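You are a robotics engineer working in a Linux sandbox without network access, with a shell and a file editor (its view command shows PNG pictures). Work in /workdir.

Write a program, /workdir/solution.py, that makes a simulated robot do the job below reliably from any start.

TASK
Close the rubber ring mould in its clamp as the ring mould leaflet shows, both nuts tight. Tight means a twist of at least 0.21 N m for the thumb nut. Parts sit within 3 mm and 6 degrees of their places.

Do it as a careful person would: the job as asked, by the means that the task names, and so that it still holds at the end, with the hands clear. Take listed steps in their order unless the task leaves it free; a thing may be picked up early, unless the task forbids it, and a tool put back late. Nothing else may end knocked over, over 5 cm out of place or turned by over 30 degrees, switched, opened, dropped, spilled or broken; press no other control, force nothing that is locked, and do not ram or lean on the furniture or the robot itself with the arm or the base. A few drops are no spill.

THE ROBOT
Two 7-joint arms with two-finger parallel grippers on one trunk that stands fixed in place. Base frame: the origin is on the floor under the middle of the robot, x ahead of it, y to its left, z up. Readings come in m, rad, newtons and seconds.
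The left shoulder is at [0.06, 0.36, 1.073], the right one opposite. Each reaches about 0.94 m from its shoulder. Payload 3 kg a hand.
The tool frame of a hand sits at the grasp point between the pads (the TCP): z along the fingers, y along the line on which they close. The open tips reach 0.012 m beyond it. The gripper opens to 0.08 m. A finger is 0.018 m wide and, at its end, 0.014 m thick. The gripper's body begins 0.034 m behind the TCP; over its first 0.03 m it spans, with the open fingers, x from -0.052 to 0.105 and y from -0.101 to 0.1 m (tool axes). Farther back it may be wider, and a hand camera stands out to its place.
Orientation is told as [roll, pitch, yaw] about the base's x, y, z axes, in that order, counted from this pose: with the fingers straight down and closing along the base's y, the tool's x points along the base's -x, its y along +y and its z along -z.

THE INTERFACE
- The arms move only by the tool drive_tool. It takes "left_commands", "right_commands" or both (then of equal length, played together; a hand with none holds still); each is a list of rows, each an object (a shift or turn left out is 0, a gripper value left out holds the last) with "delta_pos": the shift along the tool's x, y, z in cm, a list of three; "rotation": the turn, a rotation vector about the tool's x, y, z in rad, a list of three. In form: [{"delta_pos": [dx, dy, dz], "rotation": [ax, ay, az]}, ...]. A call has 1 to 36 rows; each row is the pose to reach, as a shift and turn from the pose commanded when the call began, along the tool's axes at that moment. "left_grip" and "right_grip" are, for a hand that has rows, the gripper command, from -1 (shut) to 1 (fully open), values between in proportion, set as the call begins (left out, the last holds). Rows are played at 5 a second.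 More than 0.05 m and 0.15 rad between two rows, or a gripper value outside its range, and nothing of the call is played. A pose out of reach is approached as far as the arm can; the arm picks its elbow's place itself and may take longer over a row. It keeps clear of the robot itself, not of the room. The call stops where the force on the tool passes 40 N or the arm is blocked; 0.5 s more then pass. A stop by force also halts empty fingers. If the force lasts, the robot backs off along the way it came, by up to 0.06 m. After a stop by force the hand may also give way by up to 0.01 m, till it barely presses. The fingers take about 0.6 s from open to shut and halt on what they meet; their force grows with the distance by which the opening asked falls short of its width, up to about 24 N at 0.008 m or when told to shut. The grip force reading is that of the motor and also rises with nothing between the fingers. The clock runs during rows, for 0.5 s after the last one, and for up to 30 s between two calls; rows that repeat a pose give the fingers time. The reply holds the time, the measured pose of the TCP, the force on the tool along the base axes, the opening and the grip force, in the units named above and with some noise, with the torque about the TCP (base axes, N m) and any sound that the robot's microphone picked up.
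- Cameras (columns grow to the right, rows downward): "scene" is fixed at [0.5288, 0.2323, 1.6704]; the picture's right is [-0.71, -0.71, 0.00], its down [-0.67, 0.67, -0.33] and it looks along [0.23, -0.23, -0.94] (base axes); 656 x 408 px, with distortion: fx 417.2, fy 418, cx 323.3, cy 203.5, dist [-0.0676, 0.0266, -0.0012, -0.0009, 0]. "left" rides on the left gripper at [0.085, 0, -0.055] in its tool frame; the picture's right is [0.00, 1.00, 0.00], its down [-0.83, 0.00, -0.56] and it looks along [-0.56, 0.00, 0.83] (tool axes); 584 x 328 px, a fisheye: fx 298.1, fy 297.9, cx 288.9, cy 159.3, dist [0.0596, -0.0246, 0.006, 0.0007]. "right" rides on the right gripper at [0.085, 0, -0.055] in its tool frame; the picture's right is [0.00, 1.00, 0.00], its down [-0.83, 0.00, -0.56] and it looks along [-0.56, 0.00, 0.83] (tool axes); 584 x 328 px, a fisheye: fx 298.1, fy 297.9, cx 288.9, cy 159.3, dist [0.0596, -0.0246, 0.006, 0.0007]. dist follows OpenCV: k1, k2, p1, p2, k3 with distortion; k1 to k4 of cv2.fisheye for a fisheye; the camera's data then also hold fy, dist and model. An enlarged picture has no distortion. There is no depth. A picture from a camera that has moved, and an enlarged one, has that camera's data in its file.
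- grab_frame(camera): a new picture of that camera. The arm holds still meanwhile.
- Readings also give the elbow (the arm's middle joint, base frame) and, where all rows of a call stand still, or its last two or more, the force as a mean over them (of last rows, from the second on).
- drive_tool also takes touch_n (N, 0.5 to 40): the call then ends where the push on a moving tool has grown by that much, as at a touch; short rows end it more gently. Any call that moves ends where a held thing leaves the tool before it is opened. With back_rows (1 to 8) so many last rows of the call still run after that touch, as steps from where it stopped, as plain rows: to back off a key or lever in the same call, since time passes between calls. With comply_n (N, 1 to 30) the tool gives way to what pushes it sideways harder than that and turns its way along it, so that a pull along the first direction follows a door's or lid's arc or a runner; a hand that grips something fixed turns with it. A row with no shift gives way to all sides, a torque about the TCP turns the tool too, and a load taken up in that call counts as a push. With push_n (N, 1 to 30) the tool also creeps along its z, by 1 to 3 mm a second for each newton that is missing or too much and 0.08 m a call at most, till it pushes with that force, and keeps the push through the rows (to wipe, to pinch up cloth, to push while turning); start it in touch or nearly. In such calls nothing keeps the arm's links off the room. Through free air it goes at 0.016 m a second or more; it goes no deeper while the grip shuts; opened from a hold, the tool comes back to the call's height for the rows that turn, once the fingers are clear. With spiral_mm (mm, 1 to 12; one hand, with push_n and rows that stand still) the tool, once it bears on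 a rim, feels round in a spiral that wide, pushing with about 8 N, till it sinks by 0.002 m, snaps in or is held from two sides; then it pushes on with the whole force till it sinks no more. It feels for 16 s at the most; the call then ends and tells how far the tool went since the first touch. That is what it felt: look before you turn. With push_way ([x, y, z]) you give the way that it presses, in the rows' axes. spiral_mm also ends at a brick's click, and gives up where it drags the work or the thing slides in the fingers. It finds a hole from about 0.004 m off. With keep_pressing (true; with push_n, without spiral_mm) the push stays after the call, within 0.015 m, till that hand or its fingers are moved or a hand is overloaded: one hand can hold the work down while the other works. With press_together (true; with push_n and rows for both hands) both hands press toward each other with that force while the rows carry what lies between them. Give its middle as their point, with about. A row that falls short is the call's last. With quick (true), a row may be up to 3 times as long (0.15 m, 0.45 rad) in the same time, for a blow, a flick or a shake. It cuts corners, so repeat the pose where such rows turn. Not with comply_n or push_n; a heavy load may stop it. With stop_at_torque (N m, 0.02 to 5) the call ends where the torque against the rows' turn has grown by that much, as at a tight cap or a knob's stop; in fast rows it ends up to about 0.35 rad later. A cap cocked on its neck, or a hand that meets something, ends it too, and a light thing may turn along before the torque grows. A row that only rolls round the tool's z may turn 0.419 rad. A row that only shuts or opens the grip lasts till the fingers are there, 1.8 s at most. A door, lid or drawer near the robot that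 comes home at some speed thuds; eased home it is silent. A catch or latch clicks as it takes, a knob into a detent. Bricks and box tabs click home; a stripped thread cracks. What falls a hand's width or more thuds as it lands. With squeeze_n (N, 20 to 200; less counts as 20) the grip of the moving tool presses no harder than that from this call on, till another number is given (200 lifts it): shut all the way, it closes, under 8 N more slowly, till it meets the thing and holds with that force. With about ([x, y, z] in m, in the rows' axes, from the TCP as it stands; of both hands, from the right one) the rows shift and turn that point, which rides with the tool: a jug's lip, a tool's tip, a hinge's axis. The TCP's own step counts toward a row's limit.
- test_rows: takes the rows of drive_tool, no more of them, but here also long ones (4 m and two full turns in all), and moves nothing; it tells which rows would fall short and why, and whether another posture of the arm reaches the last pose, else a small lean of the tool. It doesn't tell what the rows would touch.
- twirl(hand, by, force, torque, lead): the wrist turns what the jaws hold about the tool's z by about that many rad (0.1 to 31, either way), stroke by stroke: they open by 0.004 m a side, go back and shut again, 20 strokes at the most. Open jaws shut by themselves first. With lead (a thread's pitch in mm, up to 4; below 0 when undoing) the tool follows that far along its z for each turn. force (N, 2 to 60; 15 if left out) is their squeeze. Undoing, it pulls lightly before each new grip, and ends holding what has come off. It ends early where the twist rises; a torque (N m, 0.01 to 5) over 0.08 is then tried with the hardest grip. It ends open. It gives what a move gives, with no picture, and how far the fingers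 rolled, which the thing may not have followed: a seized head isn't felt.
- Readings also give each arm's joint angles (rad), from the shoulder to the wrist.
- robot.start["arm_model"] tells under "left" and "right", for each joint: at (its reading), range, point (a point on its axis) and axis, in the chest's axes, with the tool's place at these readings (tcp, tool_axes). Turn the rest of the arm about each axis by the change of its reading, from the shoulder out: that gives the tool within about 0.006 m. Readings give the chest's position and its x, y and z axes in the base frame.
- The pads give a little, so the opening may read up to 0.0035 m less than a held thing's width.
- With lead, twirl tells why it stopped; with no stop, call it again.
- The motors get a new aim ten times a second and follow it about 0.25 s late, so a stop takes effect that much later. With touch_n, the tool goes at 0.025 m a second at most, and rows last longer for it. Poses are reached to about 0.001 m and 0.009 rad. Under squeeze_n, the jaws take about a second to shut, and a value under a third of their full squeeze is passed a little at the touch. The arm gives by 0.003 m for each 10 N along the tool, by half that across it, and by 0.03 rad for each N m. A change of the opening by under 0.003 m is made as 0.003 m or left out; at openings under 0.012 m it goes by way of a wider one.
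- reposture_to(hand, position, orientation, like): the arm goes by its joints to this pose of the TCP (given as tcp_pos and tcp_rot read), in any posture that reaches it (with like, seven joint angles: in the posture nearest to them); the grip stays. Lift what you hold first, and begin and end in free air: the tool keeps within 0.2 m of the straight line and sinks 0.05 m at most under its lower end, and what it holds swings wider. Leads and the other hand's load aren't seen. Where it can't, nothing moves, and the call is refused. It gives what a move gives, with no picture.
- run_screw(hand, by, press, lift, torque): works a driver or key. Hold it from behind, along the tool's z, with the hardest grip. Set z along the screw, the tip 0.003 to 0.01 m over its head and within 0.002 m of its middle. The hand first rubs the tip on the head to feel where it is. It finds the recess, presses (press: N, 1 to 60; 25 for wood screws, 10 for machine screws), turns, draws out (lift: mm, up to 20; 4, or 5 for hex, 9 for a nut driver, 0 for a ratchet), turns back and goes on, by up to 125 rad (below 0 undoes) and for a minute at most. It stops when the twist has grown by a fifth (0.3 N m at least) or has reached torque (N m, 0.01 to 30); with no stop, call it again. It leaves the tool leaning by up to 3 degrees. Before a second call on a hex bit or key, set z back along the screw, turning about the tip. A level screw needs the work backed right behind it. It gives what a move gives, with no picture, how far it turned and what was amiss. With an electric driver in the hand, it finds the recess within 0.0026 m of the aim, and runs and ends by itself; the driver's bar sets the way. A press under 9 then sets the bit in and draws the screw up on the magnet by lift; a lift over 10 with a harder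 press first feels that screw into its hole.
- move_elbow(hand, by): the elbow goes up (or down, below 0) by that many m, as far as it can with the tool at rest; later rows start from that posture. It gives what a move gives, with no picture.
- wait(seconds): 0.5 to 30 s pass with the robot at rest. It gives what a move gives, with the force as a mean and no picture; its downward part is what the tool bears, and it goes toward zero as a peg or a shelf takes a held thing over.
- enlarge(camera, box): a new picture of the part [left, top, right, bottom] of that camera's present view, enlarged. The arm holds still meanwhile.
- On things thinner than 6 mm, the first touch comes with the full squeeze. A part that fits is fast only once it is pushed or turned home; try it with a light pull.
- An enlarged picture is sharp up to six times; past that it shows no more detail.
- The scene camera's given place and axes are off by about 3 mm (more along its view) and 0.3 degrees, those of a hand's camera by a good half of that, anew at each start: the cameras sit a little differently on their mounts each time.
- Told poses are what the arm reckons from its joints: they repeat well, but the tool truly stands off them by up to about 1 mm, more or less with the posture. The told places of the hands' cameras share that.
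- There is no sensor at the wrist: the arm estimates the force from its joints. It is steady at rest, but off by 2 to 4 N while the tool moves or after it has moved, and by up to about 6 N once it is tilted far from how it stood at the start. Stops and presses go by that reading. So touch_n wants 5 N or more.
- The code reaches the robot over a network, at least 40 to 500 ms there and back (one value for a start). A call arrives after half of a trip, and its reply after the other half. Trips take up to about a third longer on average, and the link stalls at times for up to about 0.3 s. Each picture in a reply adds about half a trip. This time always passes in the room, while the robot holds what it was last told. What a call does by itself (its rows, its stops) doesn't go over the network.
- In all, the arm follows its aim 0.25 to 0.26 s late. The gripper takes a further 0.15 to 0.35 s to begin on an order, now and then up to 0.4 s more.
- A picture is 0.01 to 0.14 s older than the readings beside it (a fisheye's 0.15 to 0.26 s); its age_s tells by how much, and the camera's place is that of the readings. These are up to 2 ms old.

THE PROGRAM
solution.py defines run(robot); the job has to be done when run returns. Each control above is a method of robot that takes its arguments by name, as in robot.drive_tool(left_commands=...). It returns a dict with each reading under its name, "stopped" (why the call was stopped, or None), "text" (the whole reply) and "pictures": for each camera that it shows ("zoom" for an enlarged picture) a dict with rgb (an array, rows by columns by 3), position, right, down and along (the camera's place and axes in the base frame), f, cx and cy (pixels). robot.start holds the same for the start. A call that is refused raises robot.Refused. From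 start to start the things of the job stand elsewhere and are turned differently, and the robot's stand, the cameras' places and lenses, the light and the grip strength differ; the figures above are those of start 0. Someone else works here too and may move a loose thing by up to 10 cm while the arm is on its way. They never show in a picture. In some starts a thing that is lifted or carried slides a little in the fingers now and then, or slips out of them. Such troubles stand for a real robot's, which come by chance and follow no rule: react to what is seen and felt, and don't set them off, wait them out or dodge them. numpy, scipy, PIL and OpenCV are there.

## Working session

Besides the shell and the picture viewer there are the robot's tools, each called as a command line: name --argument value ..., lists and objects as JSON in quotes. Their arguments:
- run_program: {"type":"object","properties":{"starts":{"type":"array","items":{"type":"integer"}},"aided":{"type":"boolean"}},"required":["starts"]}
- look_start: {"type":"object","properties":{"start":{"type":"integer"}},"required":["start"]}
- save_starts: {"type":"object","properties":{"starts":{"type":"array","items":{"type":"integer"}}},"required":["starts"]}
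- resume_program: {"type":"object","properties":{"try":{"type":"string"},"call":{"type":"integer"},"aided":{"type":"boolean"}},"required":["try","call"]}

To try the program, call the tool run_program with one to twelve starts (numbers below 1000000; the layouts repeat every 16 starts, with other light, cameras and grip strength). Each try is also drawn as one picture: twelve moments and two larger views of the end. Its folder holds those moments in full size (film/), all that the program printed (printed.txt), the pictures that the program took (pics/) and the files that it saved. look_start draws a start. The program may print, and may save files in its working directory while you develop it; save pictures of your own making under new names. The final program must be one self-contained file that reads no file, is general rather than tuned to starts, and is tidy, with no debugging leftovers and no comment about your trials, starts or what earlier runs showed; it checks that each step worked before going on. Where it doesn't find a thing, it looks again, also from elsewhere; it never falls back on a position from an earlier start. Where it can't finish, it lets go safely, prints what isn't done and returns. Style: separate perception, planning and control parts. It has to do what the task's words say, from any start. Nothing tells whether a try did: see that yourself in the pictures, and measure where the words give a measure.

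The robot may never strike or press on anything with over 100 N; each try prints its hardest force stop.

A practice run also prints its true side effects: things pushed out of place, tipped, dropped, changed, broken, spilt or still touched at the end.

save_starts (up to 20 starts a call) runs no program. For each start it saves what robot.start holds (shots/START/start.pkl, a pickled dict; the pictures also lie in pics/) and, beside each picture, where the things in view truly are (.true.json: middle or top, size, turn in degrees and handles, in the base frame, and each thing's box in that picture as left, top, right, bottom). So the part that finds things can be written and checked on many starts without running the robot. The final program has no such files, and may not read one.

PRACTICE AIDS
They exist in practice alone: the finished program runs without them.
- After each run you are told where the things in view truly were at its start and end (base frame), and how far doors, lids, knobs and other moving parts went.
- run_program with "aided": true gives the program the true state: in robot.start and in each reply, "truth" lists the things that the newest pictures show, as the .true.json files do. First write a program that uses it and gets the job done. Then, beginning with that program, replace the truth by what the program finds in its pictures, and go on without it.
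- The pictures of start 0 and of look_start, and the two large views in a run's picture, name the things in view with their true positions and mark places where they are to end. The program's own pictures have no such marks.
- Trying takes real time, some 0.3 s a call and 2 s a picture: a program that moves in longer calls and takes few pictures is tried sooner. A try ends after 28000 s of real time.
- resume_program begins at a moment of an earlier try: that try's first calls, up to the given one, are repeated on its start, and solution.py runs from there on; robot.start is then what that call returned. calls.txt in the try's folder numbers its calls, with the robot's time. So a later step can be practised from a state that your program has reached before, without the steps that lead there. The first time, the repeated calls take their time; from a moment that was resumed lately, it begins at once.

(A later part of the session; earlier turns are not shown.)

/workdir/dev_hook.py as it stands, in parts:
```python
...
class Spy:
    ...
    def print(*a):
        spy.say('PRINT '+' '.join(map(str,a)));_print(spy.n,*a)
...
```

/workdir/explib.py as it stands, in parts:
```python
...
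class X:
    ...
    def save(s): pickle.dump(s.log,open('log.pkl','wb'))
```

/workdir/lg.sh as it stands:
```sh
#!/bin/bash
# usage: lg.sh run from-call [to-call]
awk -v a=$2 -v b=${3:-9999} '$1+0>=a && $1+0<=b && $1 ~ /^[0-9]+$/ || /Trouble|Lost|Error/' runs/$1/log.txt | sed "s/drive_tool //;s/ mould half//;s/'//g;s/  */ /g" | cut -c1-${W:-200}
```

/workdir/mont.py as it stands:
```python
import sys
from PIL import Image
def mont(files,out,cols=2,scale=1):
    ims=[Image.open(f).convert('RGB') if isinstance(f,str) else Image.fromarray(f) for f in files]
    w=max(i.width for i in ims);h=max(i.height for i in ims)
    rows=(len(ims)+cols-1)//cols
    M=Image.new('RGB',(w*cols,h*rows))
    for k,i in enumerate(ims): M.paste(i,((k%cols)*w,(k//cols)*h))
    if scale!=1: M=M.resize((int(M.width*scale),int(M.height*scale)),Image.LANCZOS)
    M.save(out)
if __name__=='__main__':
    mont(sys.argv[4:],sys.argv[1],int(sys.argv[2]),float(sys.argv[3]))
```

```bash
cd /workdir; cat runs/025_start55/printed.txt | head -40; python - <<'E'
from PIL import Image
import glob
fs=['runs/025_start55/pics/169_zoom.png','runs/025_start55/pics/167_zoom.png']
fs+=sorted(glob.glob('runs/025_start55/pics/1[789]*_zoom.png'))[:4]
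print(fs)
ims=[Image.open(f).convert('RGB').resize((520,520)) for f in fs]
W=Image.new('RGB',(1560,1040))
for i,im in enumerate(ims): W.paste(im,(520*(i%3),520*(i//3)))
W.save('v/a.png')
E
```

```text
26 Set back: the views of the pink mould half do not agree.
172 Set back: the part slipped out of the fingers.
198 Set back: the pressure plate cannot be brought to its place.
224 Set back: the pressure plate cannot be brought to its place.
248 Set back: the pressure plate cannot be brought to its place.
274 Set back: the pressure plate cannot be brought to its place.
298 Set back: the pressure plate cannot be brought to its place.
308 Set back: the pressure plate cannot be brought to its place.
334 Set back: the pressure plate cannot be brought to its place.
358 Set back: the pressure plate cannot be brought to its place.
384 Set back: the pressure plate cannot be brought to its place.
408 Set back: the pressure plate cannot be brought to its place.
434 Set back: the pressure plate cannot be brought to its place.
458 Set back: the pressure plate cannot be brought to its place.
459 Not done: the pressure plate is not in its place; the thumb nut is not in its place; the thumb nut is not in its place; the sprue bush is not in its place; the nuts are not tight.
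['runs/025_start55/pics/169_zoom.png', 'runs/025_start55/pics/167_zoom.png', 'runs/025_start55/pics/174_zoom.png', 'runs/025_start55/pics/176_zoom.png', 'runs/025_start55/pics/181_zoom.png', 'runs/025_start55/pics/184_zoom.png']Traceback (most recent call last):
  File "<stdin>", line 6, in <module>
    fp = builtins.open(filename, "rb")
FileNotFoundError: [Errno 2] No such file or directory: 'runs/025_start55/pics/169_zoom.png'
```

View /workdir/v/a.png

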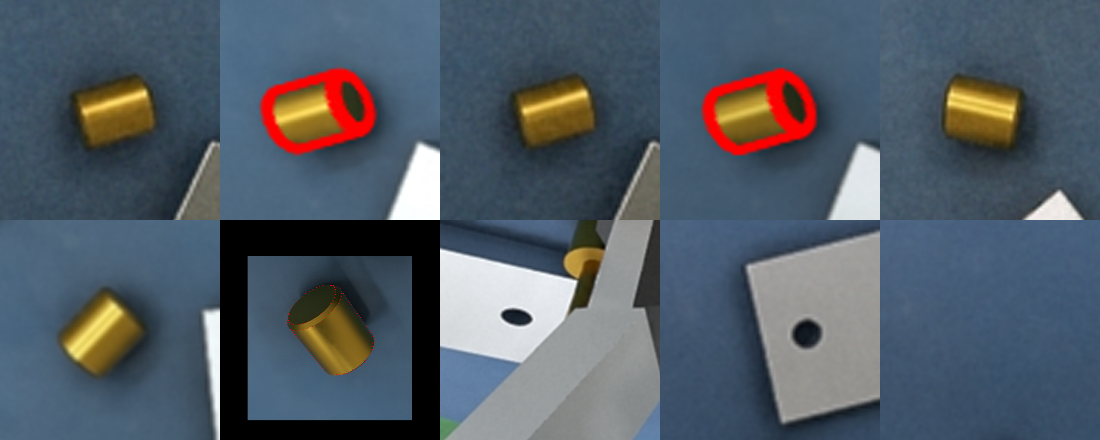

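```bash
cd /workdir; ls runs/025_start55/pics | grep png | sed -n 38,70p | tr '\n' ' '; cat fv.py; cat sv.py
```

```text
138_zoom.png 144_zoom.png 146_zoom.png 153_zoom.png 155_zoom.png 159_zoom.png 165_zoom.png 167_zoom.png 174_zoom.png 176_zoom.png 181_zoom.png 184_zoom.png 188_zoom.png 191_zoom.png 198_zoom.png 200_zoom.png 209_zoom.png 211_zoom.png 214_zoom.png 216_zoom.png 220_zoom.png 222_zoom.png 224_zoom.png 227_zoom.png 230_zoom.png 232_zoom.png 236_zoom.png 239_zoom.png 242_zoom.png 244_zoom.png 248_zoom.png 250_zoom.png 252_zoom.png import sys,pickle,cv2,numpy as np,glob
from mont import mont
def pic(e,raw=False):
    im=cv2.imdecode(e['jpg'],1).copy()
    if not raw:
        for p in e['px']: cv2.circle(im,(int(p[0]*8),int(p[1]*8)),8,(255,0,0),-1,cv2.LINE_AA,3)
    cv2.putText(im,f"{e['n']} {e['name']} {e['s']:.2f}",(5,18),0,.6,(255,255,255),2);return im
if __name__=='__main__':
    L=[]
    for a in sys.argv[1:]:
        run,ns=a.split(':');F=pickle.load(open(glob.glob(f'runs/{run}*/fits.pkl')[0] if '_' not in run else f'runs/{run}/fits.pkl','rb'))
        for n in ns.split(','):
            raw=n.endswith('r');n=n.rstrip('r');n,k=(n.split('.')+['0'])[:2]
            L.append(pic([e for e in F if e['n']==int(n)][int(k)],raw))
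    mont(L,'v/a.png',min(3,len(L)),1 if len(L)<7 else .8)
# usage: sv.py RUN first last x y [half]  -> crops round a table point in the run's pictures
import sys; from dl import *
def views_between(run,a,b,width=0.08):
    out=[]
    for f in sorted(glob.glob(f'/workdir/runs/{run}/pics/*_zoom.png')):
        n=int(f.split('/')[-1].split('_')[0])
        if a<=n<=b:
            j=json.load(open(f[:-3]+'json'));j['rgb']=cv2.imread(f)[...,::-1]
            c=cam(j);v=View(j,c,[(hand_solids(width),c@inverse(CAM_ON_TOOL))]);v.n=n;out.append(v)
    return out
def crop(v,p,half=0.06,size=240,im=None):
    c=v.project(np.array(p));r=half*v.focal[0]/v.local(np.array(p))[2]
    M=np.array([[size/2/r,0,size/2-c[0]*size/2/r],[0,size/2/r,size/2-c[1]*size/2/r]])
    return cv2.warpAffine(v.rgb if im is None else im,M,(size,size),flags=cv2.INTER_CUBIC)
if __name__=='__main__':
    V=views_between(sys.argv[1],int(sys.argv[2]),int(sys.argv[3]));p=(float(sys.argv[4]),float(sys.argv[5]),0.75)
    V=[v for v in V if v.contains(v.project(np.array(p)))];print([v.n for v in V],V[0].rgb.shape)
    mont([crop(v,p,float(sys.argv[6]) if len(sys.argv)>6 else 0.06) for v in V],'v/a.png',5,1)
```

```bash
cd /workdir; python - <<'E'
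from PIL import Image
import glob
fs=[f'runs/025_start55/pics/{n}_zoom.png' for n in (165,167,174,176,191,198)]
ims=[Image.open(f).convert('RGB').resize((520,520)) for f in fs]
W=Image.new('RGB',(1560,1040))
for i,im in enumerate(ims): W.paste(im,(520*(i%3),520*(i//3)))
W.save('v/a.png')
E
W=250 ./lg.sh 025_start55 181 200
```

```text
181 389 l n=13 {left_grip: 1.0} p=[ 520.7 159.4 1088.1] F=[-0.4 -0.4 -1.9] Mz=0.01 w=79.6 j3=0.72 j7=0.40 ez=1.37 | 
183 392 l n=9 {left_grip: 1.0} p=[ 696.8 158.8 1083.1] F=[-1.1 1. 0.7] Mz=-0.01 w=79.6 j3=0.64 j7=0.45 ez=1.27 | 
184 392 survey -> [pressure plate]
185 402 l n=16 {left_grip: 1.0} p=[ 380.5 500.1 1072.7] F=[ 0.6 -0.5 0.7] Mz=0.07 w=79.6 j3=0.23 j7=-0.55 ez=1.37 | 
186 406 r n=18 {right_grip: 1.0} p=[ 713.7 -39.9 1055.3] F=[ 0.4 -0.8 2. ] Mz=-0.07 w=79.6 j3=0.63 j7=0.63 ez=1.26 | 
188 409 r n=12 {right_grip: 1.0} p=[ 587.2 -339.2 1088.8] F=[1.5 1.8 0.5] Mz=-0.15 w=79.6 j3=0.61 j7=0.13 ez=1.36 | 
190 412 r n=13 {right_grip: 1.0} p=[ 559.3 27.6 1085. ] F=[ 1.7 -1.4 1. ] Mz=-0.19 w=79.6 j3=0.78 j7=0.36 ez=1.29 | 
192 417 r n=18 {right_grip: 1.0} p=[ 378.9 -500. 1072.1] F=[1.8 0.4 1.4] Mz=-0.16 w=79.6 j3=0.18 j7=-0.52 ez=1.37 | 
193 421 l n=18 {left_grip: 1.0} p=[ 716.5 40.3 1058.2] F=[-1.1 0.4 -0.1] Mz=0.13 w=79.6 j3=0.70 j7=0.66 ez=1.26 | 
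195 424 l n=12 {left_grip: 1.0} p=[ 590.3 340. 1089.1] F=[-1. 0.1 0.2] Mz=-0.04 w=79.6 j3=0.76 j7=0.17 ez=1.36 | 
197 427 l n=13 {left_grip: 1.0} p=[ 558.5 -28.7 1086.4] F=[-2.2 0.7 0. ] Mz=-0.04 w=79.6 j3=0.86 j7=0.38 ez=1.29 | 
198 427 survey -> []
198 427 PRINT Set back: the pressure plate cannot be brought to its place.
199 442 l n=18 {left_grip: 1.0} p=[ 380.1 500.2 1073.3] F=[-1. 1.1 0.7] Mz=0.08 w=79.6 j3=0.27 j7=-0.57 ez=1.37 | 
200 443 reposture_to l n=0 {hand: left, position: [0.3801, 0.5002, 1.0733], orientation: [-0.001, -0.005, -0.002], like: [-0.41, -0.5, 0.0, 2.5, 0.0, 1.1, -0.41]} p=[ 379.8 500.2 1072.8] F=[-0.4 -0.4 -0.2] Mz=0.13 w=79.6 j3=0.10 j7=-0.47 ez=1.38 | 
```

View /workdir/v/a.png

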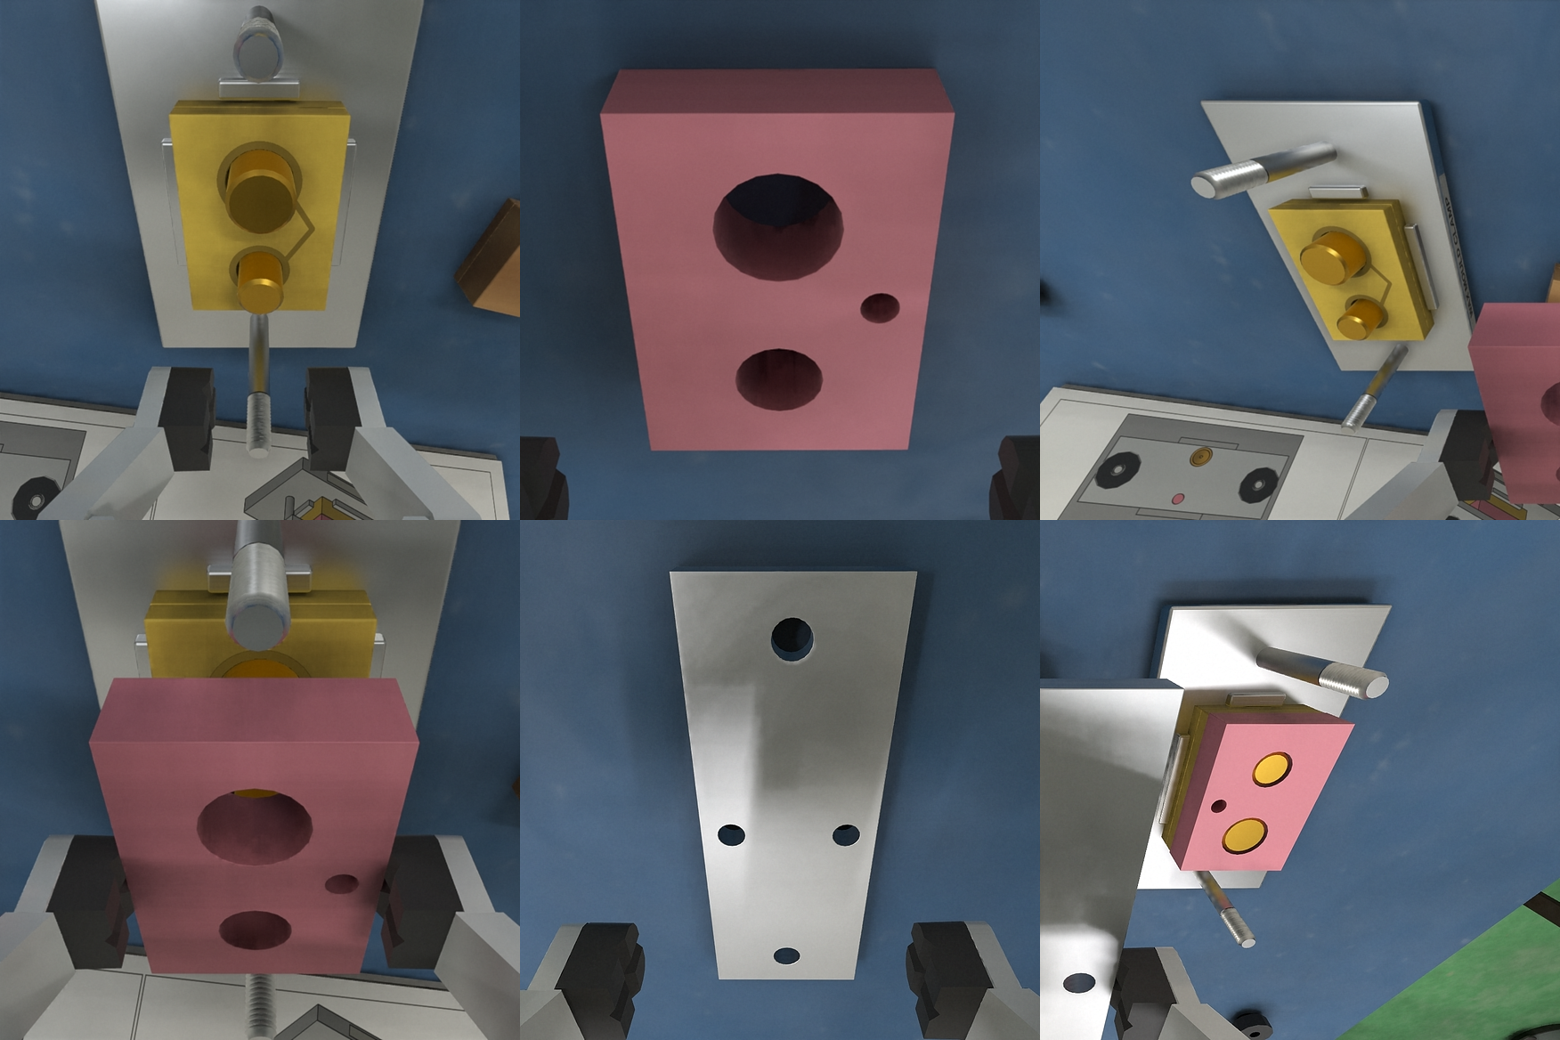

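```bash
cd /workdir; python - <<'E'
from PIL import Image
import glob
fs=[f'runs/025_start55/pics/{n}_zoom.png' for n in (200,209,211,214,216)]+['runs/025_start55/film/07_472s.png']
ims=[Image.open(f).convert('RGB').resize((520,520)) for f in fs]
W=Image.new('RGB',(1560,1040))
for i,im in enumerate(ims): W.paste(im,(520*(i%3),520*(i//3)))
W.save('v/a.png')
E
cat src/20_shapes.py
```

```text
# ======================================================================================
# The shapes of the parts and of the hand
# ======================================================================================

@dataclass(eq=False)
class Shape:
    """A part: its solids and the edges that a picture shows of it.

    It looks the same after a turn by period, is gripped across width, and has the given outline
    from the height of its waist up to its top. Riders are other shapes, with their poses, that move with it.
    Rests are the poses in which it lies on the table when it has toppled.
    """

    name: str
    colour: str
    height: float
    solids: list
    edges: np.ndarray
    round_sides: list = field(default_factory=list)
    period: float = 2 * np.pi
    width: float = 0.0
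    outline: np.ndarray = None
    waist: float = 0.0
    riders: tuple = ()
    soft: bool = False
    rests: tuple = ()

    @property
    def is_round(self):
        return self.period == 0

    def padded(self, margin):
        return [solid.grown(margin) for solid in self.solids]

    def squeezed_to(self, opening):
        """The shape as it is between the fingers: a rubber block gets narrower."""
        if not self.soft:
            return self
        scale = np.array([1, opening / self.width, 1])
        return replace(self, edges=self.edges * np.tile(scale, 2), solids=[Box(box.low * scale, box.high * scale) for box in self.solids])


def block(length, width, bottom, top, x=0.0, y=0.0):
    return Box((x - length / 2, y - width / 2, bottom), (x + length / 2, y + width / 2, top))


BASE_TOP, RIB_TOP, STUD_TOP = 12 * MM, 17 * MM, 72 * MM
HALF_HEIGHT, BORE_DEPTH, PLATE_HEIGHT, STEM_LENGTH = 16 * MM, 8 * MM, 8 * MM, 20 * MM
STUDS = [(56 * MM, 0.0), (-56 * MM, 0.0)]
STOUT_BORE, SLIM_BORE, SPRUE = (16 * MM, 0.0), (-17 * MM, 0.0), (0.0, -17 * MM)
PLATE_TOP = BASE_TOP + 2 * HALF_HEIGHT + PLATE_HEIGHT
THREAD_PITCH, THREAD_START = 1.25 * MM, PLATE_TOP + 7.3 * MM


def clamp_shape():
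    ribs = [block(48 * MM, 5 * MM, BASE_TOP, RIB_TOP, y=side * 28.5 * MM) for side in (1, -1)]
    ribs += [block(5 * MM, 24 * MM, BASE_TOP, RIB_TOP, x=side * 39.5 * MM) for side in (1, -1)]
    studs = [Cylinder(3.95 * MM, BASE_TOP, STUD_TOP - 1 * MM, centre) for centre in STUDS]
    edges = [polygon(rectangle(149.4 * MM, 89.4 * MM), BASE_TOP - 0.6 * MM)]
    edges += [circle(3 * MM, STUD_TOP, centre, 14) for centre in STUDS]
    return Shape("clamp", "steel", BASE_TOP, [block(149.6 * MM, 89.6 * MM, 0, BASE_TOP - 0.5 * MM)] + ribs + studs,
                 np.concatenate(edges), [Cylinder(3.95 * MM, 22 * MM, STUD_TOP - 2 * MM, centre) for centre in STUDS],
                 period=np.pi, width=62 * MM, outline=rectangle(150 * MM, 90 * MM), waist=BASE_TOP)


def half_shape(name, colour, bevel, circles):
    corners = rectangle(72 * MM, 50 * MM)
    edges = [polygon(rectangle(72 * MM - bevel, 50 * MM - bevel), HALF_HEIGHT - bevel / 3), polygon(corners, bevel)]
    edges += [line((*corner, 0), (*corner, HALF_HEIGHT)) for corner in corners * (1 - bevel / 0.08)]
    edges += [circle(radius * MM, HALF_HEIGHT, centre, int(4 * radius + 8)) for radius, centre in circles]
    return Shape(name, colour, HALF_HEIGHT, [block(72 * MM, 50 * MM, 0, HALF_HEIGHT)], np.concatenate(edges),
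                 width=50 * MM, outline=corners, waist=3 * MM, soft=True)


def plate_shape():
    edges = [polygon(rectangle(140 * MM, 52 * MM), PLATE_HEIGHT)]
    edges += [circle(4.6 * MM, PLATE_HEIGHT, centre, 28) for centre in STUDS]
    edges += [circle(3.8 * MM, PLATE_HEIGHT, (0.0, side * SPRUE[1]), 24) for side in (1, -1)]
    return Shape("pressure plate", "steel", PLATE_HEIGHT, [block(140 * MM, 52 * MM, 0, PLATE_HEIGHT)], np.concatenate(edges),
                 period=np.pi, width=52 * MM, outline=rectangle(140 * MM, 52 * MM), waist=PLATE_HEIGHT)


def turned_over(quarters, middle, lift):
    """The pose of a round part turned over about the point so high on its axis, which then lies at lift."""
    return make_pose(UP * lift, rotation([0, quarters * np.pi / 2, 0])) @ flat_pose(z=-middle)


def core_shape(name, radius):
    height, chamfer = 23 * MM, 1.35 * MM
    body, ends = Cylinder(radius, chamfer, height - chamfer), Cylinder(radius - 1.18 * MM, 0, height)
    edges = [circle(solid.radius, z) for solid in (body, ends) for z in (solid.top, solid.bottom)]
    return Shape(name, "gold", height, [body, ends], np.concatenate(edges), [body], period=0, width=2 * radius,
                 outline=circle(radius, 0)[:, :2], waist=10 * MM, rests=(turned_over(1, height / 2, radius),))


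def bush_shape():
    height = 34 * MM
    head, stem = Cylinder(8 * MM, STEM_LENGTH, height), Cylinder(2.8 * MM, 0, STEM_LENGTH)
    edges = [circle(8 * MM, height), circle(6.14 * MM, height), circle(8 * MM, STEM_LENGTH), circle(2.8 * MM, 0, count=16)]
    return Shape("sprue bush", "gold", height, [head, stem], np.concatenate(edges), [head, stem], period=0, width=16 * MM,
                 outline=circle(8 * MM, 0)[:, :2], waist=24 * MM,
                 rests=(turned_over(1, 27 * MM, 8 * MM), turned_over(2, 27 * MM, 7 * MM)))


def nut_shape():
    height, collar = 15 * MM, 5 * MM
    corners = circle(15 * MM, 0, count=12)[:, :2]
    edges = [polygon(corners, height), polygon(corners, collar), circle(4.22 * MM, height, count=28)]
    return Shape("thumb nut", "black", height, [Cylinder(14.6 * MM, collar, height), Cylinder(10 * MM, 0, collar)],
                 np.concatenate(edges), period=np.pi / 6, width=29 * MM, outline=corners, waist=collar + 2 * MM)


CLAMP, PLATE, BUSH, NUT = clamp_shape(), plate_shape(), bush_shape(), nut_shape()
YELLOW = half_shape("yellow mould half", "gold", 0.3 * MM, [(12.8, STOUT_BORE), (10.54, SLIM_BORE)])
PINK = half_shape("pink mould half", "pink", 0.0, [(10.04, STOUT_BORE), (7.76, SLIM_BORE), (3.18, SPRUE)])
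STOUT, SLIM = core_shape("stout core", 9.75 * MM), core_shape("slim core", 7.45 * MM)

FINGER_TIP = 12 * MM
FULL_OPENING = 80 * MM
HAND_BODY = [Box((-22 * MM, -101 * MM, -112 * MM), (22 * MM, 101 * MM, -34 * MM)),
             Box((-53 * MM, -18 * MM, -82 * MM), (-22 * MM, 18 * MM, -44 * MM)),
             Cylinder(46 * MM, -220 * MM, -100 * MM)]
HAND_CAMERA = Box((74 * MM, -14 * MM, -84 * MM), (109 * MM, 14 * MM, -48 * MM))


def hand_solids(opening):
    """The fingers and the hand's body in the tool's frame."""
    half = opening / 2
    fingers = []
    for side in (1, -1):
        fingers.append(block(19 * MM, 15 * MM, -9 * MM, FINGER_TIP, y=side * (half + 7 * MM)))
        fingers.append(block(21 * MM, 17 * MM, -21 * MM, -9 * MM, y=side * (half + 13.5 * MM)))
        fingers.append(block(21 * MM, 17 * MM, -34 * MM, -21 * MM, y=side * (half + 18 * MM)))
    return fingers + HAND_BODY
```

View /workdir/v/a.png

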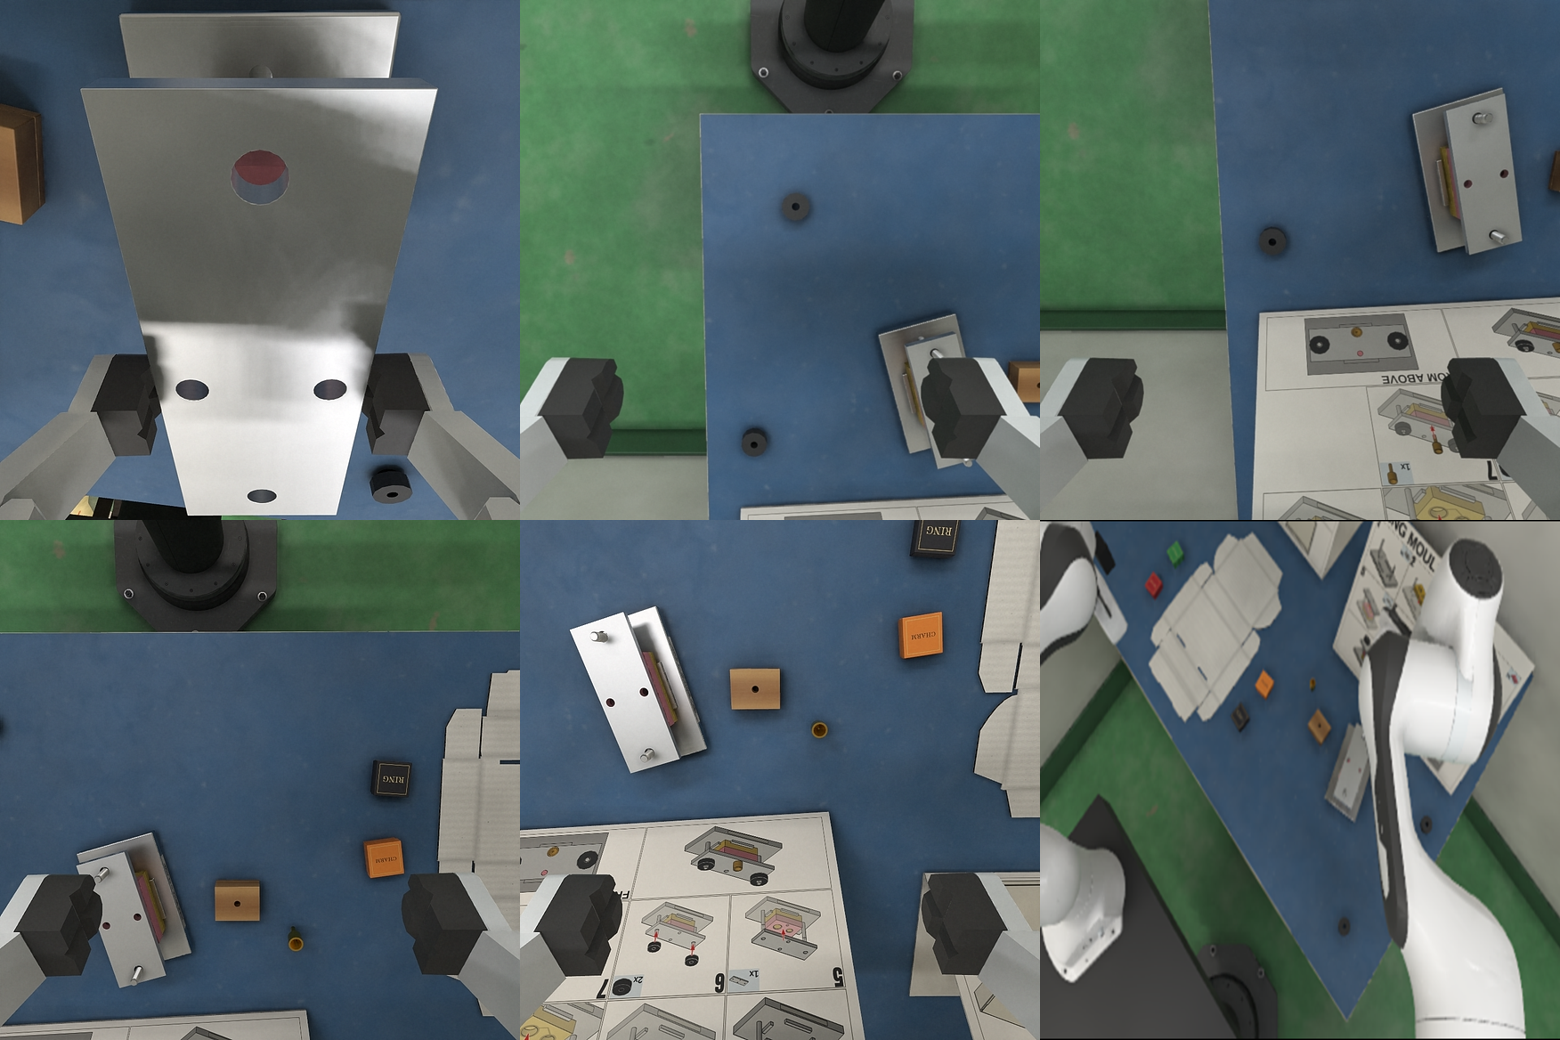

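```bash
cd /workdir; cp solution.py /tmp/solution_025.py; cat > solution.py <<'E'
import numpy as np
def show(r,tag):
    print(tag,r['time'],np.round(np.array(r['left_tcp_pos'])*1e3,1),r['left_tcp_rot'],r['left_contact_force'],r['left_moment'],r['left_gripper_width'],r['stopped'])
    for t in r.get('truth') or []:
        if 'plate' in t['name'] or 'clamp' in t['name']: print('   ',t['name'],t['centre'],t.get('yaw'),t.get('tilt'))
def run(robot):
    show(robot.start,'start')
    z=[{"delta_pos":[0,0,0],"rotation":[0,0,0]}]
    r=robot.drive_tool(left_commands=z*5,push_n=12.0,push_way=[0,0,1]);show(r,'press');print(r['text'])
    r=robot.grab_frame(camera='left');show(r,'pic')
E
cat src/47_plan.py
```

```text
FINGER_GAP = 4 * MM
HOVER = 45 * MM
TIP_HEIGHTS = {CLAMP: 13.5 * MM, YELLOW: 6 * MM, PINK: 2.5 * MM, PLATE: 2 * MM, STOUT: 10 * MM, SLIM: 10 * MM,
               NUT: 4 * MM, BUSH: 21 * MM}
GRIP_OFFSETS = {CLAMP: (9 * MM,), YELLOW: (0.0, 6 * MM, -6 * MM), PINK: (0.0, 6 * MM, -6 * MM), PLATE: (0.0, 6 * MM, -6 * MM)}
TILTS = (0.0, -0.2, 0.2, -0.35, 0.35, -0.5, -0.65)
TIPPING_TILTS = ((-0.87, 0.51), (0.51, -0.87))
RIGHT_ANGLE_TILTS = ((0.51, 0.51 - np.pi / 2),)
STEADY_TILTS = tuple(zip(TILTS, TILTS))


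@lru_cache
def hand_skin(opening):
    """Points on the hand in the tool's frame; all but the fingers are drawn a little too large."""
    fingers = [solid.skin(5 * MM) for solid in hand_solids(opening) if all(solid is not part for part in HAND_BODY)]
    return np.concatenate(fingers + [solid.grown(3 * MM).skin(9 * MM) for solid in HAND_BODY + [HAND_CAMERA]])


@lru_cache
def footprint(shape):
    return np.unique(shape.solids[0].skin(10 * MM) * (1, 1, 0), axis=0)


class Terrain:
    """The height of all that stands on the table, widened by a tight, a fair and a wide margin."""

    def __init__(self, scene, without=()):
        heights = np.zeros(Grid.SHAPE, np.float32)
        skins = [transform(pose, solid.skin(1.0)) for solids, pose in scene.bodies(without) for solid in solids]
        for skin in sorted(skins, key=lambda points: points[:, 2].max()):
            Grid.paint(heights, skin, float(skin[:, 2].max() - scene.table))
        self.heights, self.table = np.maximum(heights, scene.clutter), scene.table
        self.room = Grid.depth_inside((self.heights == 0) & scene.bare)
        sunk = np.where(self.heights > 0, self.heights, np.float32(-3 * MM))
        self.levels = [cv2.dilate(sunk, cv2.getStructuringElement(cv2.MORPH_ELLIPSE, (size, size))) for size in (3, 7, 13)]

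    def clearances(self, points):
        cells = Grid.cells(points)
        return np.array([(points[:, 2] - level[cells]).min() for level in self.levels]) - self.table

    def room_around(self, shape, pose):
        """How wide a strip of bare table would lie around the part at this pose."""
        return float(self.room[Grid.cells(transform(pose, footprint(shape)))].min())


def pose_cost(reach, terrain, tool, skin):
    """Low for a pose well within reach and clear of everything, infinite for one that cannot be taken."""
    slack, roll_slack = reach.slack(tool), reach.roll_slack(tool)
    if slack < 0 or roll_slack < 0:
        return np.inf
    touching = terrain.clearances(transform(tool, skin)) < 0.5 * MM
    if touching[0]:
        return np.inf
    return 1.5 * touching[1] + 0.5 * touching[2] + 10 * max(0.0, 0.05 - slack) + 200 * max(0.0, 0.012 - slack) + 0.5 * max(0.0, 1 - roll_slack)


def route(reach, terrain, start, goal, skin, step):
    """Poses that rise as far as needed, cross over all things, and come down on the goal."""
    for level in np.arange(min(start[2, 3], goal[2, 3]), terrain.table + 0.36, 10 * MM):
        first, last = (raised(pose, max(0.0, level - pose[2, 3])) for pose in (start, goal))
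        if all(terrain.clearances(transform(pose, skin))[2] > 10 * MM for pose in [first] + reach.path(first, last, 12 * MM, 0.1)):
            corners = [start, first, last, goal]
            return [pose for a, b in zip(corners, corners[1:]) if not np.allclose(a, b) for pose in reach.path(a, b, step)]
    return reach.path(start, goal, step)


@dataclass
class Place:
    """Where a part is to go: a pose on a host, or on the table. It may first catch as high as entry above it."""

    offset: np.ndarray
    host: Thing = None
    entry: float = 0.0

    @property
    def pose(self):
        return self.offset if self.host is None else self.host.pose @ self.offset


@dataclass
class Move:
    """One pick and place; grip is the tool's pose in the part's frame."""

    side: str
    thing: Thing
    grip: np.ndarray
    place: Place
    cost: float

    @property
    def tools(self):
        return [self.thing.pose @ self.grip, self.place.pose @ self.grip]


@dataclass
class Drag:
    """The fingertips are set down behind a thing, at the tool pose start, and draw it along the table by shift."""

    side: str
    thing: Thing
    start: np.ndarray
    opening: float
    shift: np.ndarray
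    cost: float

    @property
    def tools(self):
        return [self.start]


@dataclass
class Turn:
    """A part's turn in the job as foreseen: its place, what will stand around then, and the move that does it."""

    thing: Thing
    place: Place
    terrain: Terrain
    move: Move


def assembly_steps(scene):
    """The parts and their places, in the leaflet's order."""
    sunk = HALF_HEIGHT - BORE_DEPTH
    return [(scene.yellow, Place(flat_pose(z=BASE_TOP), scene.clamp, RIB_TOP - BASE_TOP)),
            (scene.stout, Place(flat_pose(*STOUT_BORE, sunk), scene.yellow, BORE_DEPTH)),
            (scene.slim, Place(flat_pose(*SLIM_BORE, sunk), scene.yellow, BORE_DEPTH)),
            (scene.pink, Place(flat_pose(z=HALF_HEIGHT), scene.yellow, STOUT.height - BORE_DEPTH)),
            (scene.plate, Place(flat_pose(z=PLATE_TOP - PLATE_HEIGHT), scene.clamp, STUD_TOP - PLATE_TOP + PLATE_HEIGHT)),
            *[(nut, Place(flat_pose(*stud, THREAD_START), scene.clamp, STUD_TOP - THREAD_START)) for nut, stud in zip(scene.nuts, STUDS)],
            (scene.bush, Place(flat_pose(*SPRUE, HALF_HEIGHT + PLATE_HEIGHT - STEM_LENGTH), scene.pink, STEM_LENGTH))]


def tool_height(tips, tilt):
    """How high the TCP is when the lowest corner of the tilted fingers is at the height tips."""
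    return tips + FINGER_TIP * np.cos(tilt) + 9.5 * MM * abs(np.sin(tilt))


def grip_pose(shape, yaw, tilt=0.0, offset=0.0):
    return flat_pose(yaw=yaw) @ make_pose((-offset, 0, tool_height(TIP_HEIGHTS[shape], tilt)), tool_axes(0.0, tilt))


def opening_for(shape):
    return shape.width + 2 * FINGER_GAP


def grip_yaws(shape):
    if shape.is_round:
        return ALL_YAWS
    return ALL_YAWS[1::2] if shape is NUT else (0.0, np.pi)


class Planner:
    """Chooses hands, grips, free spots and viewpoints."""

    def __init__(self, scene, reaches):
        self.scene, self.reaches = scene, reaches
        self.failures = []

    def note_failure(self, side, tools):
        """Remember tool poses at which something went wrong, so that other ways are preferred."""
        self.failures += [(side, tool) for tool in tools]

    def cost(self, side, terrain, tool, opening):
        failed = sum(other == side and is_near(tool, pose, 5 * MM, 0.15) for other, pose in self.failures)
        return pose_cost(self.reaches[side], terrain, tool, hand_skin(opening)) + 0.6 * failed

    def grip_costs(self, side, terrain, shape, pose, yaws, tilt, offset):
        costs = {yaw: self.cost(side, terrain, pose @ grip_pose(shape, yaw, tilt, offset), opening_for(shape)) for yaw in yaws}
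        return {yaw: cost for yaw, cost in costs.items() if np.isfinite(cost)}

    def move_to(self, thing, place, terrain):
        """The best single pick and place that takes the thing there, or None."""
        shape = thing.shape
        any_turn = shape.period < np.pi
        tilts = TILTS[:1] if shape is NUT and place.host else TILTS
        best = None
        for tilt, offset, side in itertools.product(tilts, GRIP_OFFSETS.get(shape, (0.0,)), self.reaches):
            base = (8 if any_turn else 14) * abs(tilt) + 50 * abs(offset)
            if best and base >= best.cost:
                continue
            picks = self.grip_costs(side, terrain, shape, thing.pose, grip_yaws(shape), tilt, offset)
            puts = picks and self.grip_costs(side, terrain, shape, place.pose, ALL_YAWS if any_turn else (0.0, np.pi), tilt, offset)
            for (pick_yaw, pick_cost), (put_yaw, put_cost) in itertools.product(picks.items(), puts.items()):
                if any_turn or abs(wrapped(put_yaw - pick_yaw, shape.period)) < 0.01:
                    turn = abs(wrapped(yaw_of(place.pose) + put_yaw - yaw_of(thing.pose) - pick_yaw))
                    cost = base + pick_cost + put_cost + 0.1 * turn
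                    if best is None or cost < best.cost:
                        turned = replace(place, offset=place.offset @ flat_pose(yaw=put_yaw - pick_yaw))
                        best = Move(side, thing, grip_pose(shape, pick_yaw, tilt, offset), turned, cost)
        return best

    def foresee(self):
        """Play the rest of the job through; returns each remaining part's turn."""
        turns = []
        with self.scene.supposing():
            for thing, place in assembly_steps(self.scene):
                if thing not in self.scene.mounted:
                    terrain = Terrain(self.scene, [thing])
                    fixed = replace(place, host=Thing(place.host.shape, place.host.pose))
                    turns.append(Turn(thing, fixed, terrain, self.move_to(thing, place, terrain) if thing.stands else None))
                    thing.pose = place.pose
                    self.scene.mounted.append(thing)
        return turns

    def onward_cost(self, turn, pose):
        move = self.move_to(Thing(turn.thing.shape, pose), turn.place, turn.terrain)
        return move.cost if move else np.inf

    def free_spots(self, thing, terrain, turns, wanted):
        """Wanted poses on bare table, the nearest and roomiest first and no two alike, with their costs."""
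        spots = []
        for shift in itertools.product(np.arange(-0.3, 0.301, 0.015), repeat=2):
            position = np.append(thing.position[:2] + shift, self.scene.table)
            if terrain.room[Grid.cells(position)] > thing.shape.width / 2 + 12 * MM:
                for turn in turns:
                    pose = flat_pose(*position, yaw_of(thing.pose) + turn)
                    room = terrain.room_around(thing.shape, pose)
                    if room > 12 * MM:
                        spots.append((15 * np.hypot(*shift) + 0.5 * abs(turn) + 50 * max(0.0, 0.03 - room), turn, pose))
        given = []
        for cost, turn, pose in sorted(spots, key=lambda spot: spot[0]):
            if all(turn != other or np.linalg.norm(pose[:3, 3] - near) > 0.025 for other, near in given) and wanted(pose):
                given.append((turn, pose[:3, 3]))
                yield cost, pose

    def best_spot_move(self, thing, turns, wanted, cost_after):
        """The best of the first few moves of the thing to a free spot that let the job go on, or None."""
        terrain = Terrain(self.scene, self.scene.carried_with(thing))
        moves = []
        if self.move_to(thing, Place(thing.pose), terrain):
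            for cost, pose in itertools.islice(self.free_spots(thing, terrain, turns, wanted), 300):
                move = self.move_to(thing, Place(pose), terrain)
                if move and np.isfinite(total := cost + move.cost + cost_after(move.place.pose)):
                    moves.append(replace(move, cost=total))
                if len(moves) == 14:
                    break
        return min(moves, key=lambda move: move.cost, default=None)

    def upright_slacks(self, position):
        tool = make_pose(position + UP * 16 * MM, FINGERS_DOWN)
        return np.array([reach.slack(tool) for reach in self.reaches.values()])

    def move_aside(self, turn):
        """A move to a free spot from which the part can go straight to its place in its turn, or None."""
        able = self.upright_slacks(turn.place.pose[:3, 3]) > 0
        turns = (0.0,) if turn.thing.shape.period < np.pi else np.arange(-3, 5) * np.pi / 4
        return self.best_spot_move(turn.thing, turns, lambda pose: (self.upright_slacks(pose[:3, 3])[able] > 0.02).any(),
                                   lambda pose: self.onward_cost(turn, pose))

    def drag_clear(self, turn):
        """A drag that brings a flat part out to where it can be gripped, or None."""
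        thing, drags = turn.thing, []
        terrain = Terrain(self.scene, [thing])
        for quarter, distance in itertools.product(range(4), np.arange(20, 100, 10) * MM):
            frame = thing.pose @ flat_pose(yaw=quarter * np.pi / 2)
            behind, across = np.abs(thing.shape.outline).max(0)[::-1 if quarter % 2 else 1]
            shift, opening = -distance * frame[:3, 0], min(1.2 * across, 0.06)
            if min(terrain.room_around(thing.shape, shifted(thing.pose, share * shift)) for share in (0.3, 0.6, 1)) < 6 * MM:
                continue
            onward = self.onward_cost(turn, shifted(thing.pose, shift))
            for side, yaw, tilt in itertools.product(self.reaches, (0.0, np.pi), TILTS[:5] if np.isfinite(onward) else ()):
                start = frame @ make_pose((behind + FINGER_GAP + 9.5 * MM, 0, tool_height(2 * MM, tilt)), tool_axes(yaw, tilt))
                costs = [self.cost(side, terrain, shifted(start, share * shift), opening) for share in (0, 0.5, 1.1)]
                drags.append(Drag(side, thing, start, opening, shift, onward + max(costs) + 3 * abs(tilt) + 20 * distance))
        return min((drag for drag in drags if np.isfinite(drag.cost)), key=lambda drag: drag.cost, default=None)

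    def leaning_cost(self, side, terrain, tool, shape):
        """The cost of a pose that may lean so far as to bring the wrist near to straight."""
        lean = np.pi - lean_of(tool)
        if lean > 0.7 and self.reaches[side].bend(tool) < 0.45:
            return np.inf
        return self.cost(side, terrain, tool, opening_for(shape)) + lean

    def toppled_grips(self, thing, terrain, tilts):
        """Grips on a toppled part near the end that is to come up, the best first: (cost, side, grip, later tilt)."""
        axis, grips = thing.pose[:3, 2], []
        ends = (0.0,) if thing.shape is BUSH else (0.0, np.pi)
        for heading in ALL_YAWS if abs(axis[2]) > 0.5 else heading_of(axis) + np.array(ends):
            ahead = rotation(UP * heading)[:, 0]
            spot = thing.position + ahead * (((corners_of((thing.shape.solids, thing.pose)) - thing.position) @ ahead).max() - 4.5 * MM)
            for side, (tilt, later), turn in itertools.product(self.reaches, tilts, (0.0, np.pi)):
                if tilt == later or (tilt > later) == (turn > 0):
                    tool = make_pose((*spot[:2], self.scene.table + tool_height(2 * MM, tilt)), tool_axes(heading + turn, tilt))
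                    grips.append((self.leaning_cost(side, terrain, tool, thing.shape), side, inverse(thing.pose) @ tool, later))
        return sorted((grip for grip in grips if np.isfinite(grip[0])), key=lambda grip: grip[0])

    def toppled_moves(self, thing, terrain, tilts):
        """Moves of a toppled part to roomy spots, with the tool going from the first of two tilts to the second."""
        grips = self.toppled_grips(thing, terrain, tilts)[:3]
        spots = self.free_spots(thing, terrain, (0.0,), lambda pose: terrain.room_around(thing.shape, pose) > 25 * MM
                                and self.upright_slacks(pose[:3, 3]).max() > 0.05) if grips else ()
        for (spot_cost, spot), (grip_cost, side, grip, tilt) in itertools.product(itertools.islice(spots, 40), grips):
            for yaw in ALL_YAWS:
                tool = make_pose(spot[:3, 3], tool_axes(yaw, tilt))
                sunk = self.scene.table - corners_of((thing.shape.solids, tool @ inverse(grip)))[:, 2].min()
                tool = raised(tool, max(sunk, tool_height(1.5 * MM, tilt)))
                cost = 0.3 * spot_cost + grip_cost + self.leaning_cost(side, terrain, tool, thing.shape)
                cost += 25 * max(0.0, 0.17 - np.linalg.norm(spot[:2, 3] - self.scene.clamp.position[:2]))
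                if np.isfinite(cost):
                    yield Move(side, thing, grip, Place(tool @ inverse(grip)), cost)

    def righting_move(self, thing):
        """A move that tips a toppled part a quarter turn towards upright, or brings it to where that can be done."""
        terrain = Terrain(self.scene, [thing])
        onto_stem = thing.shape is BUSH and abs(thing.pose[2, 2]) < 0.5
        tilts = RIGHT_ANGLE_TILTS if onto_stem else TIPPING_TILTS
        moves = list(self.toppled_moves(thing, terrain, tilts))
        if not moves:
            onward = ((move, self.toppled_grips(Thing(thing.shape, move.place.pose), terrain, tilts))
                      for move in self.toppled_moves(thing, terrain, STEADY_TILTS))
            moves = list(itertools.islice((replace(move, cost=move.cost + grips[0][0]) for move, grips in onward if grips), 60))
        return min(moves, key=lambda move: move.cost, default=None)

    def stands_in_another(self, thing):
        return any(other.pose is not None and other.shape.width > thing.shape.width and other.covers(thing.position, 0.0)
                   for other in self.scene.loose)

    def studs_workable(self, pose, margin):
        """Whether an upright tool reaches both studs and can turn right round on them."""
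        sweep = np.concatenate([transform(grip_pose(NUT, yaw), hand_skin(0.04))[::3] for yaw in ALL_YAWS])
        seats = [transform(pose, (*stud, PLATE_TOP)) for stud in STUDS]
        return (all(self.upright_slacks(seat).max() > margin for seat in seats)
                and all((sweep[:, 2] + PLATE_TOP - self.scene.clutter[Grid.cells(sweep + seat)]).min() > 3 * margin for seat in seats))

    def nut_grip(self, nut, favoured):
        """The hand and its upright pose for turning a nut on its stud."""
        terrain, pose = Terrain(self.scene, [nut]), flat_pose(*nut.position, yaw_of(nut.pose))
        inward = heading_of(self.scene.clamp.position - nut.position) - yaw_of(pose)
        options = [(cost + 0.3 * (side != favoured) + 0.2 * abs(wrapped(yaw - inward)), side, yaw) for side in self.reaches
                   for yaw, cost in self.grip_costs(side, terrain, NUT, pose, grip_yaws(NUT), 0.0, 0.0).items()]
        if not options:
            raise Trouble("a nut is out of reach")
        _, side, yaw = min(options)
        return side, pose @ grip_pose(NUT, yaw)

    def job_cost(self, clamp_pose):
        with self.scene.supposing():
            self.scene.move_stack(clamp_pose)
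            return sum(min(turn.move.cost, 8.0) if turn.move else 8.0 for turn in self.foresee())

    def clamp_move(self):
        """A move of the clamp to where its nuts can be turned; None if it stands so already."""
        if self.studs_workable(self.scene.clamp.pose, 7 * MM):
            return None
        move = self.best_spot_move(self.scene.clamp, np.arange(-3, 4) * 0.45, lambda pose: self.studs_workable(pose, 16 * MM), self.job_cost)
        if move is None and not self.studs_workable(self.scene.clamp.pose, 0.0):
            raise Trouble("there is no spot at which the clamp's nuts can be turned")
        return move

    def next_move(self):
        """What to do next: make room for a part that could not be taken in its turn, or else mount the next one."""
        turns = self.foresee()
        for turn in turns:
            if turn.thing.stands and (turn.move is None or self.stands_in_another(turn.thing)):
                move = self.move_aside(turn) or (self.drag_clear(turn) if turn.thing.shape.period >= np.pi else None)
                if move:
                    return move
        thing = turns[0].thing
        if thing.pose is None:
            raise Trouble(f"the {thing.name} was not found")
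        move = turns[0].move if thing.stands else self.righting_move(thing)
        if move is None:
            raise Trouble(f"the {thing.name} cannot be brought to its place")
        return move

    def bare_spot(self):
        """A hand, and its pose with the fingertips on bare table near the clamp."""
        terrain = Terrain(self.scene)
        spots = [Grid.place(cell) for cell in 10 * np.argwhere(terrain.room[::10, ::10] > 30 * MM)]
        spots = sorted(spots, key=lambda spot: np.linalg.norm(spot - self.scene.clamp.position[:2]))[:150]
        tools = [flat_pose(*spot, self.scene.table + FINGER_TIP) @ make_pose(axes=FINGERS_DOWN) for spot in spots]
        options = [(self.cost(side, terrain, tool, 0.02) + 0.005 * rank, side, rank) for rank, tool in enumerate(tools) for side in self.reaches]
        cost, side, rank = min(options, default=(np.inf, None, None))
        if not np.isfinite(cost):
            raise Trouble("no bare spot of the table is within reach")
        return side, tools[rank]
```

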